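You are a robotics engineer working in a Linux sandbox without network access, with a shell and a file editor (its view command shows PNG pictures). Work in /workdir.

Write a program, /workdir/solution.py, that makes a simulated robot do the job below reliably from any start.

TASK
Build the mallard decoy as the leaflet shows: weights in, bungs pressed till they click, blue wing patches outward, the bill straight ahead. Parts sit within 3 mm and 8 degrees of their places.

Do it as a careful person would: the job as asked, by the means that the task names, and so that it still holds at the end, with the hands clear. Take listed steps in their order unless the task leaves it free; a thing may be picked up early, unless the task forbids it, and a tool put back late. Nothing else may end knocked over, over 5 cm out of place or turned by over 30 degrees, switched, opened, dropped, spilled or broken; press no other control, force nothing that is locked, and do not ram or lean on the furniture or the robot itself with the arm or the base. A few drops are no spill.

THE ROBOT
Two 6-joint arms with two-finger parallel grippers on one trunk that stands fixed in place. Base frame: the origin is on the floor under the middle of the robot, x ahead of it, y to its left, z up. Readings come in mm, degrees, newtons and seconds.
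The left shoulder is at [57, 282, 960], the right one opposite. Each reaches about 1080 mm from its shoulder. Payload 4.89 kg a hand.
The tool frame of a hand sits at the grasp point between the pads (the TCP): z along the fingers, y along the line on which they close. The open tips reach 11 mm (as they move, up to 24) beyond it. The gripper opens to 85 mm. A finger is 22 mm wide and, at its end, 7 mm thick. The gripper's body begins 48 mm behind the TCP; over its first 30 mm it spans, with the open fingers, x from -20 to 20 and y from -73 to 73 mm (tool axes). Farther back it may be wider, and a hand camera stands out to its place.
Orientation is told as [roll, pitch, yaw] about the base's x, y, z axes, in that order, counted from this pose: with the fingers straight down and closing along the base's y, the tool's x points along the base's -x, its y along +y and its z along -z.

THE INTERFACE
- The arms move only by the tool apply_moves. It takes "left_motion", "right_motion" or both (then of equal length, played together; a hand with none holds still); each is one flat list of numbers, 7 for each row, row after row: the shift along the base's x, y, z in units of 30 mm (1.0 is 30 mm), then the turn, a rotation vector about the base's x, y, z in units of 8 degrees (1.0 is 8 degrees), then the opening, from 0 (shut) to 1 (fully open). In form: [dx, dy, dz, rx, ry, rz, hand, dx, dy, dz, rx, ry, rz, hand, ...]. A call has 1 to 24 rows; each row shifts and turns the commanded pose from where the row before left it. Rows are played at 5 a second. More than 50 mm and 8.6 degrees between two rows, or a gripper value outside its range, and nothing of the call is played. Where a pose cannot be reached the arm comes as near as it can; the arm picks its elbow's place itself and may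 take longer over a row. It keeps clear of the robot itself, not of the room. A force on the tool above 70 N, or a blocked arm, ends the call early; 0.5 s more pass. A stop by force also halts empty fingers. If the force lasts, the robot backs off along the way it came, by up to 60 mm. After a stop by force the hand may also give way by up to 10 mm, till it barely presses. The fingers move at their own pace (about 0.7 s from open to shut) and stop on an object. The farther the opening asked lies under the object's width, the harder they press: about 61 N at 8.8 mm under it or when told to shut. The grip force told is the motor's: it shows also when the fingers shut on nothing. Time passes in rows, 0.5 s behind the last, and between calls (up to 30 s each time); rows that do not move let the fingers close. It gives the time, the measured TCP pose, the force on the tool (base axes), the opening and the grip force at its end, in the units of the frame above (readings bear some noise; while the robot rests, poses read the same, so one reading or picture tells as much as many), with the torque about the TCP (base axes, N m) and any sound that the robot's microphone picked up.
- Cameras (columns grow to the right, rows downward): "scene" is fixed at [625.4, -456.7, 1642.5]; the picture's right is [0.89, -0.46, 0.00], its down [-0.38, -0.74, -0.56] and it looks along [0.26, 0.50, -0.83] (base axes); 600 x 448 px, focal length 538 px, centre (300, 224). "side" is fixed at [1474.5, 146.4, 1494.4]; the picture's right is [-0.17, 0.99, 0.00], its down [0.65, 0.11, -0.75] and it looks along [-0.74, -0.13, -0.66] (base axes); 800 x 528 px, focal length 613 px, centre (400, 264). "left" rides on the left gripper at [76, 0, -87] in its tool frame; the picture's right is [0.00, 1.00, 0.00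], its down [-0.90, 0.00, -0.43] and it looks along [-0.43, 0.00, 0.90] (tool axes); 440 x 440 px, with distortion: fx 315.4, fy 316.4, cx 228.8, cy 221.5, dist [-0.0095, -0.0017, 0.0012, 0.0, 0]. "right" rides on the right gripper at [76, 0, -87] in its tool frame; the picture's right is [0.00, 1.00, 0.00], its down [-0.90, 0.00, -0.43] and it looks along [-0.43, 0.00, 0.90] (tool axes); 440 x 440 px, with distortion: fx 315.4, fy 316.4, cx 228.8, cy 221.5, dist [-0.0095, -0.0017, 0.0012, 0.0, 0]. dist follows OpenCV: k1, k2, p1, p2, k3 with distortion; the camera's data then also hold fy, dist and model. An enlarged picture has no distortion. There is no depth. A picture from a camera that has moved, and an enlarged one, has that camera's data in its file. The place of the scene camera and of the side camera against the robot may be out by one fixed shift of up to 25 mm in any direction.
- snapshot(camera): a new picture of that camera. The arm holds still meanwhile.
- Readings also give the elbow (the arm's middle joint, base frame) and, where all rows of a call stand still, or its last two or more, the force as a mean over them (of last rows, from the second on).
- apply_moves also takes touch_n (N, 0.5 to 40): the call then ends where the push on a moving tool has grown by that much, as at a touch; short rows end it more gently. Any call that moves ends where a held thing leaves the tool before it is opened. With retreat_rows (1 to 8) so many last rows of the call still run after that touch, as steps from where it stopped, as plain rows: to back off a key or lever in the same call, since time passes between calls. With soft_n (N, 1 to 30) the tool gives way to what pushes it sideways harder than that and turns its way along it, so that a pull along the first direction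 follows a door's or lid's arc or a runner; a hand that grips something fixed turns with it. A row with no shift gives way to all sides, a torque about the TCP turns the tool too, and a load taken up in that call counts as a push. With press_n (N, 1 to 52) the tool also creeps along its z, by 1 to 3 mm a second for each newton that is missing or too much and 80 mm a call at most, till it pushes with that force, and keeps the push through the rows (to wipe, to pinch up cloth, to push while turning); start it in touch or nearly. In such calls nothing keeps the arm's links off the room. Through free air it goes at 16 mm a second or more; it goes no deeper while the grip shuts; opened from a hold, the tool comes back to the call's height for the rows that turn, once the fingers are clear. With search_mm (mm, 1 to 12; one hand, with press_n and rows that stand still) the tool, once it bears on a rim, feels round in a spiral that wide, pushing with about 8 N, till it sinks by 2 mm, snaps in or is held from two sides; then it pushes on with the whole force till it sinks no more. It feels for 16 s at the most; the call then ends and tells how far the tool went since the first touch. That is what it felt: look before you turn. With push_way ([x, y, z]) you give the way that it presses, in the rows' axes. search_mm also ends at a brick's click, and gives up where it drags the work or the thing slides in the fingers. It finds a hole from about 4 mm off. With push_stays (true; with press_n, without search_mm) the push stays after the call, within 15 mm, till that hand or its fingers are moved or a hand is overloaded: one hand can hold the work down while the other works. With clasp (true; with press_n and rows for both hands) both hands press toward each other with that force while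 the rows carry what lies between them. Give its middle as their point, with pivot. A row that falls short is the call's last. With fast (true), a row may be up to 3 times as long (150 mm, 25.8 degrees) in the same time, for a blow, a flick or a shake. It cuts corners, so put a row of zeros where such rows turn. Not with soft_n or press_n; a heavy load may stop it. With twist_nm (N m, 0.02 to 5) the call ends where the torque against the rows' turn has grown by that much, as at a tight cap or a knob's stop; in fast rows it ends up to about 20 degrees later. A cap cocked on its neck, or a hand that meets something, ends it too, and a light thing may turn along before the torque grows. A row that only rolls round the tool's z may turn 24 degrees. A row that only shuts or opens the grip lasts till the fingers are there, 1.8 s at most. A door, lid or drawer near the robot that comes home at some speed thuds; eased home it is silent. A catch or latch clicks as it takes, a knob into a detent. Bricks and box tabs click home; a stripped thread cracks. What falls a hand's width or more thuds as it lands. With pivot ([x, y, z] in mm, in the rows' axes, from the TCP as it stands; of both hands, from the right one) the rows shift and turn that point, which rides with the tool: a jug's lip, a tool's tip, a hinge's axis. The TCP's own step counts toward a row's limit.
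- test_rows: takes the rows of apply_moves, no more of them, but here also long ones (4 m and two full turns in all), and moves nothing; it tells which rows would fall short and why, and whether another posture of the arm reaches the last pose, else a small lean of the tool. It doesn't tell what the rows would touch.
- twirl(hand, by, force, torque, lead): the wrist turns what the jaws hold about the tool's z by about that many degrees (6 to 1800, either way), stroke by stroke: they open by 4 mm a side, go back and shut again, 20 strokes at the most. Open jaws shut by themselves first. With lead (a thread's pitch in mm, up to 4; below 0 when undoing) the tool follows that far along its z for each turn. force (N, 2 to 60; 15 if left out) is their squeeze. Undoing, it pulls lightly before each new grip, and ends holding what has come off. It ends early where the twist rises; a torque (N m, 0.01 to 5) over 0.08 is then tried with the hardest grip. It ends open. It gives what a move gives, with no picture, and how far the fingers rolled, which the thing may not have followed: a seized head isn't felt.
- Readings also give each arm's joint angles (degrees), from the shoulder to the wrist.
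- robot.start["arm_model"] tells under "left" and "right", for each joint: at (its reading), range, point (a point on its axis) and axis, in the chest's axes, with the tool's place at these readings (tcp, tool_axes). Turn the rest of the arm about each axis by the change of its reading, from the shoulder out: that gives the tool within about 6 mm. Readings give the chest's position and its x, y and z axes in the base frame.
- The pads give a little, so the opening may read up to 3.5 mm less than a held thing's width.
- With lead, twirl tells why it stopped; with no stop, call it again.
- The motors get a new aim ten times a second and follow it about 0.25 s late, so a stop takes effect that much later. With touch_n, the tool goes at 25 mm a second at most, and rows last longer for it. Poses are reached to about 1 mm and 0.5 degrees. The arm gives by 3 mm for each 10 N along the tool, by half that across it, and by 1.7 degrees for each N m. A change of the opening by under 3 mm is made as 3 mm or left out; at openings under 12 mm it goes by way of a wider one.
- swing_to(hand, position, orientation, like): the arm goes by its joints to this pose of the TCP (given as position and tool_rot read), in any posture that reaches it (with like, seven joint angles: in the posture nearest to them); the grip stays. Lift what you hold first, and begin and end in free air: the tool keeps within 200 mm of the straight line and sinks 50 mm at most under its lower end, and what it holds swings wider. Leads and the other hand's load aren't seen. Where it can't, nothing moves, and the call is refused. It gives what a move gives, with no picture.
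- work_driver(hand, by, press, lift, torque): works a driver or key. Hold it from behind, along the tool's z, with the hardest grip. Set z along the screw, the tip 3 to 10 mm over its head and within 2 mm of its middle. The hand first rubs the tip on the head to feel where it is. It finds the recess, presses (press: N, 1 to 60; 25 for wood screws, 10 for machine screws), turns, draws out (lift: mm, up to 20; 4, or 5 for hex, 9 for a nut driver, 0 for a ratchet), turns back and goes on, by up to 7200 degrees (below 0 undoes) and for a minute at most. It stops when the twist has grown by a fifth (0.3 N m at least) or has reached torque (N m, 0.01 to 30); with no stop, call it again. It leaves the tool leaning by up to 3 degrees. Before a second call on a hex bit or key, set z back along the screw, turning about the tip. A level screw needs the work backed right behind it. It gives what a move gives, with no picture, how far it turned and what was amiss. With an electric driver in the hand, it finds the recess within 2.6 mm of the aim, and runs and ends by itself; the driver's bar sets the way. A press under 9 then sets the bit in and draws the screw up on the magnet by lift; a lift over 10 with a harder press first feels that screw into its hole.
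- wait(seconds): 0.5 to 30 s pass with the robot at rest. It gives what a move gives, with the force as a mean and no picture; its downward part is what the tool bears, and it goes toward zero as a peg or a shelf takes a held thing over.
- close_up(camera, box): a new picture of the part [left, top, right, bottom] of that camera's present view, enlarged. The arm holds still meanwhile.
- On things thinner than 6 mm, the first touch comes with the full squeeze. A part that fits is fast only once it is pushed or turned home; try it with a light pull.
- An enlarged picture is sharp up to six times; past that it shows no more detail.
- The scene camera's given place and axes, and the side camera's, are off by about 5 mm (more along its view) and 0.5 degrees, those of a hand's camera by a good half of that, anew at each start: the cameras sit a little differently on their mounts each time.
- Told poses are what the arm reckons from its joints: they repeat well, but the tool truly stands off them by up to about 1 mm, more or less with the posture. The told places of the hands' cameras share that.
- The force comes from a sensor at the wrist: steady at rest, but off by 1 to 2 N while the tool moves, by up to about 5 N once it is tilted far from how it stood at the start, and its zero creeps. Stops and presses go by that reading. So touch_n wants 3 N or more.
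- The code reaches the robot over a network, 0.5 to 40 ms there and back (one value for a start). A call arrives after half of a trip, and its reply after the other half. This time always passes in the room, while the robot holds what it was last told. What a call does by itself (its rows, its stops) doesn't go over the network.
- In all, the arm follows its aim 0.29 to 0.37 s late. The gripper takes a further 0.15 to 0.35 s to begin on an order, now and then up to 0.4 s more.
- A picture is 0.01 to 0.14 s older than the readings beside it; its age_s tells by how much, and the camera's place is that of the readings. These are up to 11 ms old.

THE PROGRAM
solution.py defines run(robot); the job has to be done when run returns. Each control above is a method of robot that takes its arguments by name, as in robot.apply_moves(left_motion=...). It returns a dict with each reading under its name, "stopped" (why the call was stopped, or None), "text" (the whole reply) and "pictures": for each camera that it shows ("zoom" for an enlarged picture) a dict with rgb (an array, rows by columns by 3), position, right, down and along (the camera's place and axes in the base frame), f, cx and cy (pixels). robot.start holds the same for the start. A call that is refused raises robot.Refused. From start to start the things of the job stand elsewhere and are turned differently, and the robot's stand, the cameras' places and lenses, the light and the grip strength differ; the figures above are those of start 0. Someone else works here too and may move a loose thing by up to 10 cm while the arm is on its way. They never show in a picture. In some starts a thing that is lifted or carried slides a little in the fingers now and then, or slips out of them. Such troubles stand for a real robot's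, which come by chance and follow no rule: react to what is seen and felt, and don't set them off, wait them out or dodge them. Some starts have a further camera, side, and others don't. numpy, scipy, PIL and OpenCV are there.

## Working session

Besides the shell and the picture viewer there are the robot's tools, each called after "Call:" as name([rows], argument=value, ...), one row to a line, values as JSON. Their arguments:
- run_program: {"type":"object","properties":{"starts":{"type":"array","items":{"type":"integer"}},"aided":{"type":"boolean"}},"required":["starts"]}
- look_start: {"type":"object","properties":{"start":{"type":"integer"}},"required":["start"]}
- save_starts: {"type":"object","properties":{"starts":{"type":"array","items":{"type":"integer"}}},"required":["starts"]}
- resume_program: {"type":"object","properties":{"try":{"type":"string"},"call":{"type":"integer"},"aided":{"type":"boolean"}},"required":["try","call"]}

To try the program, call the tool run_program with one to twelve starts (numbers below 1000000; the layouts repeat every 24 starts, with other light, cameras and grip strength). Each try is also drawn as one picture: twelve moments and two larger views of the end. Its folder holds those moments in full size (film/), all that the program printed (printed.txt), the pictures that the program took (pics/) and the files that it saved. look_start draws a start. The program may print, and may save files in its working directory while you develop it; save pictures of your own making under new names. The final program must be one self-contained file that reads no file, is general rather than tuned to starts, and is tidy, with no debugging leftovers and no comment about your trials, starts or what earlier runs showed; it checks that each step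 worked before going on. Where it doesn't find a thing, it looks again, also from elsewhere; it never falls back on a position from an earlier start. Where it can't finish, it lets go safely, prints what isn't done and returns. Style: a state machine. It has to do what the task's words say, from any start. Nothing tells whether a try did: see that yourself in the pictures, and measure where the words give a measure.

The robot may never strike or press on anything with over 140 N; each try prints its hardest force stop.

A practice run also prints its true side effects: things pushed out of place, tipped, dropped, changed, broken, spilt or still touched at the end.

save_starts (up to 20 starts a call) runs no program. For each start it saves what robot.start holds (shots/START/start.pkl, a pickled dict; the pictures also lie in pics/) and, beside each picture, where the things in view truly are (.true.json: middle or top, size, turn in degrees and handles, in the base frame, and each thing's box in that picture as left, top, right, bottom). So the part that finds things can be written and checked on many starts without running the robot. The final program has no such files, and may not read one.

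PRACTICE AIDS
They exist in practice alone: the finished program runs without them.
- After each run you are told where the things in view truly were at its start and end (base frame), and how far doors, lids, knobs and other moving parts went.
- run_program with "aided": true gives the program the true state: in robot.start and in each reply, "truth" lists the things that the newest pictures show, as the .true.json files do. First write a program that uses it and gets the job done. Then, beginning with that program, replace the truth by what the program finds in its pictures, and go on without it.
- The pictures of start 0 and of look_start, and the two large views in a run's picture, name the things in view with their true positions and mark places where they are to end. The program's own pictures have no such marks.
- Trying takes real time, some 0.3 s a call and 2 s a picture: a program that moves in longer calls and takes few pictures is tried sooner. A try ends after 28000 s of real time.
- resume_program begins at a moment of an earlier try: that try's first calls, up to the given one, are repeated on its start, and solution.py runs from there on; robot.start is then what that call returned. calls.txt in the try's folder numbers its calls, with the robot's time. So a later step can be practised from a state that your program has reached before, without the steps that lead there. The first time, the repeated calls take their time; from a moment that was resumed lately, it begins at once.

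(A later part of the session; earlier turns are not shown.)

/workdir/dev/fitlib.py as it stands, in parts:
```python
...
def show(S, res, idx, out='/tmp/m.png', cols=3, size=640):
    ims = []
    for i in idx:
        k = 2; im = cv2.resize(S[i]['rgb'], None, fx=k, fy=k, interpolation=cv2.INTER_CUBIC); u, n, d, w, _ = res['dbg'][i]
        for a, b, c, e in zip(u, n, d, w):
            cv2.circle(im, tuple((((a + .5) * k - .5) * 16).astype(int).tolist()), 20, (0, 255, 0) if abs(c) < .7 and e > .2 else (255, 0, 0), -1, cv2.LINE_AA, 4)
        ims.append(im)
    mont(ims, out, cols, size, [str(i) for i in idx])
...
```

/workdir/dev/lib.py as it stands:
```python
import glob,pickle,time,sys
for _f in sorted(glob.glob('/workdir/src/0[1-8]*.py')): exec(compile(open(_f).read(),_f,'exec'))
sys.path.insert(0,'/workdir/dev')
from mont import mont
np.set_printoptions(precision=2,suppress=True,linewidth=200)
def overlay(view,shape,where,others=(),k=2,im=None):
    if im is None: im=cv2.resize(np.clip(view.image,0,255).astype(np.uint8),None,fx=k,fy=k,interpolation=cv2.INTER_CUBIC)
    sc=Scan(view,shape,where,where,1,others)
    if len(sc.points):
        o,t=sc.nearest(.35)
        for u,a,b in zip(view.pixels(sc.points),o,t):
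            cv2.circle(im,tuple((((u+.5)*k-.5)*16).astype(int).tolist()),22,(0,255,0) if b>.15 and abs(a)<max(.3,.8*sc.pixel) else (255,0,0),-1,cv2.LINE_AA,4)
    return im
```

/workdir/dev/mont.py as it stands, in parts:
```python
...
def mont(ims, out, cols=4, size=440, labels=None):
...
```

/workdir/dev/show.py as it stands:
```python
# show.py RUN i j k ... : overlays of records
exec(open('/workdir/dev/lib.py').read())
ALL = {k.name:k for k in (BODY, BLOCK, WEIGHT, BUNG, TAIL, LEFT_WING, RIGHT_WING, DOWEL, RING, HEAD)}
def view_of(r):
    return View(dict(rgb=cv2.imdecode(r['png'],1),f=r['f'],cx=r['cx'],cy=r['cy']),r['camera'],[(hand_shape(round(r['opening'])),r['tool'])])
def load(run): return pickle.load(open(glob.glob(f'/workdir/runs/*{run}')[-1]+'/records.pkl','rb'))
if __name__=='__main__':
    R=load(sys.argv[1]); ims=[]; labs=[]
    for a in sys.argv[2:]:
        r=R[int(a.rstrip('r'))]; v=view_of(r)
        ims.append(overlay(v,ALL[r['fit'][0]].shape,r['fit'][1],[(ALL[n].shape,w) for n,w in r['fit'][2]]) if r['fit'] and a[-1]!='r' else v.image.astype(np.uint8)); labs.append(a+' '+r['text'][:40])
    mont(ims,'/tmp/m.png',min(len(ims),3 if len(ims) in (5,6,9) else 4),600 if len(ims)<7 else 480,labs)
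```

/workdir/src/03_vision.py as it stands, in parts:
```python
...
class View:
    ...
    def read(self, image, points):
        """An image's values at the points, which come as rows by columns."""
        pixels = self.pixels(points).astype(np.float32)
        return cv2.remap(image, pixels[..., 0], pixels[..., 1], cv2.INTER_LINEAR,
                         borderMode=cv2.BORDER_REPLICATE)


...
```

View /tmp/m.png

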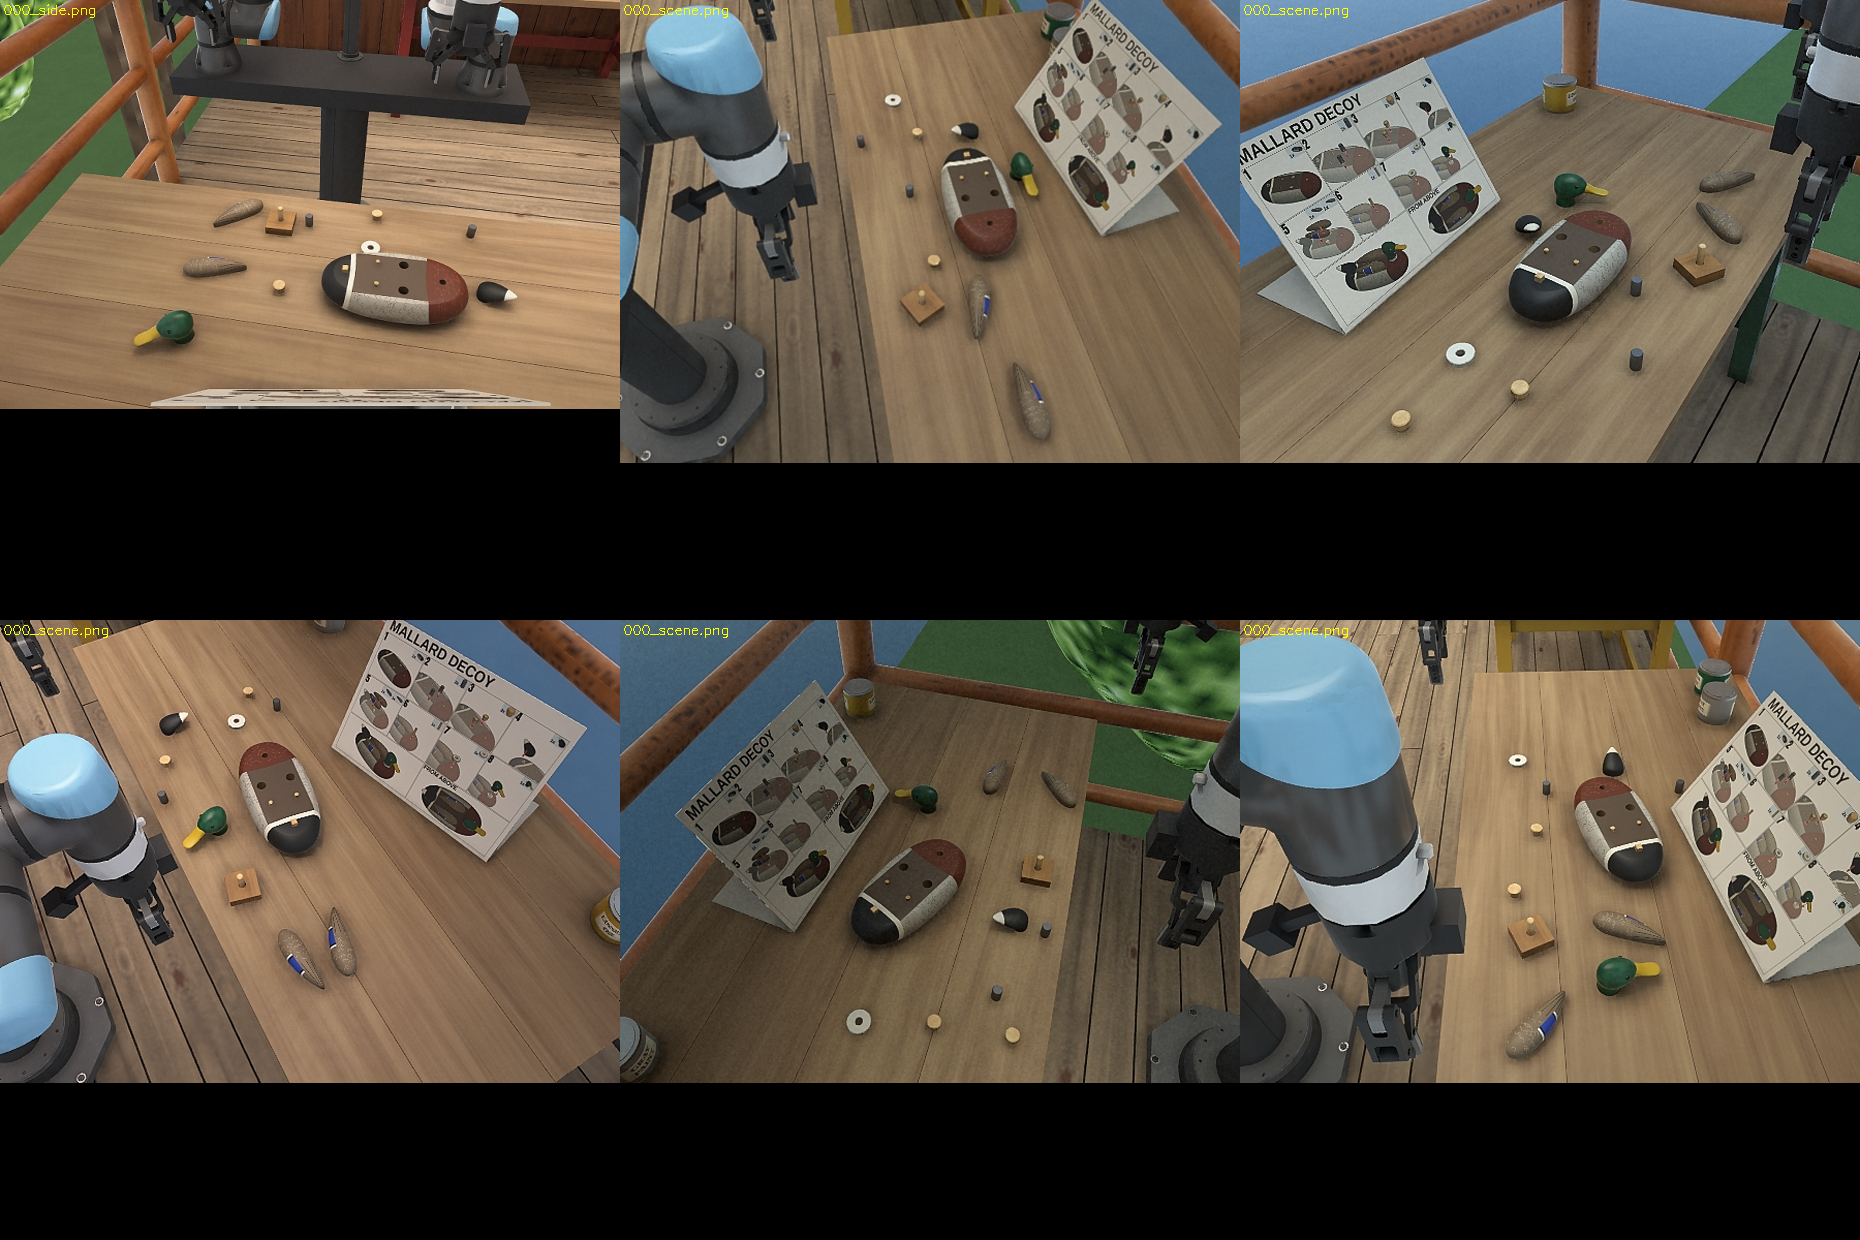

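```bash
cd /workdir; cat > /tmp/g.py <<'E'
exec(open('/workdir/dev/show.py').read().split("if __name__")[0])
ims=[];labs=[]
for run in ('012_start4','012_start5','012_start9','012_start14'):
    R=load(run)
    for i,r in enumerate(R):
        if r['text'].startswith('check') and r['fit'][0] in ('weight','dowel'):
            ims.append(view_of(r).image.astype(np.uint8)); labs.append(f'{run} {i}')
mont(ims,'/tmp/m.png',4,440,labs)
E
OMP_NUM_THREADS=1 python3 /tmp/g.py
```

```text
(no output)
```

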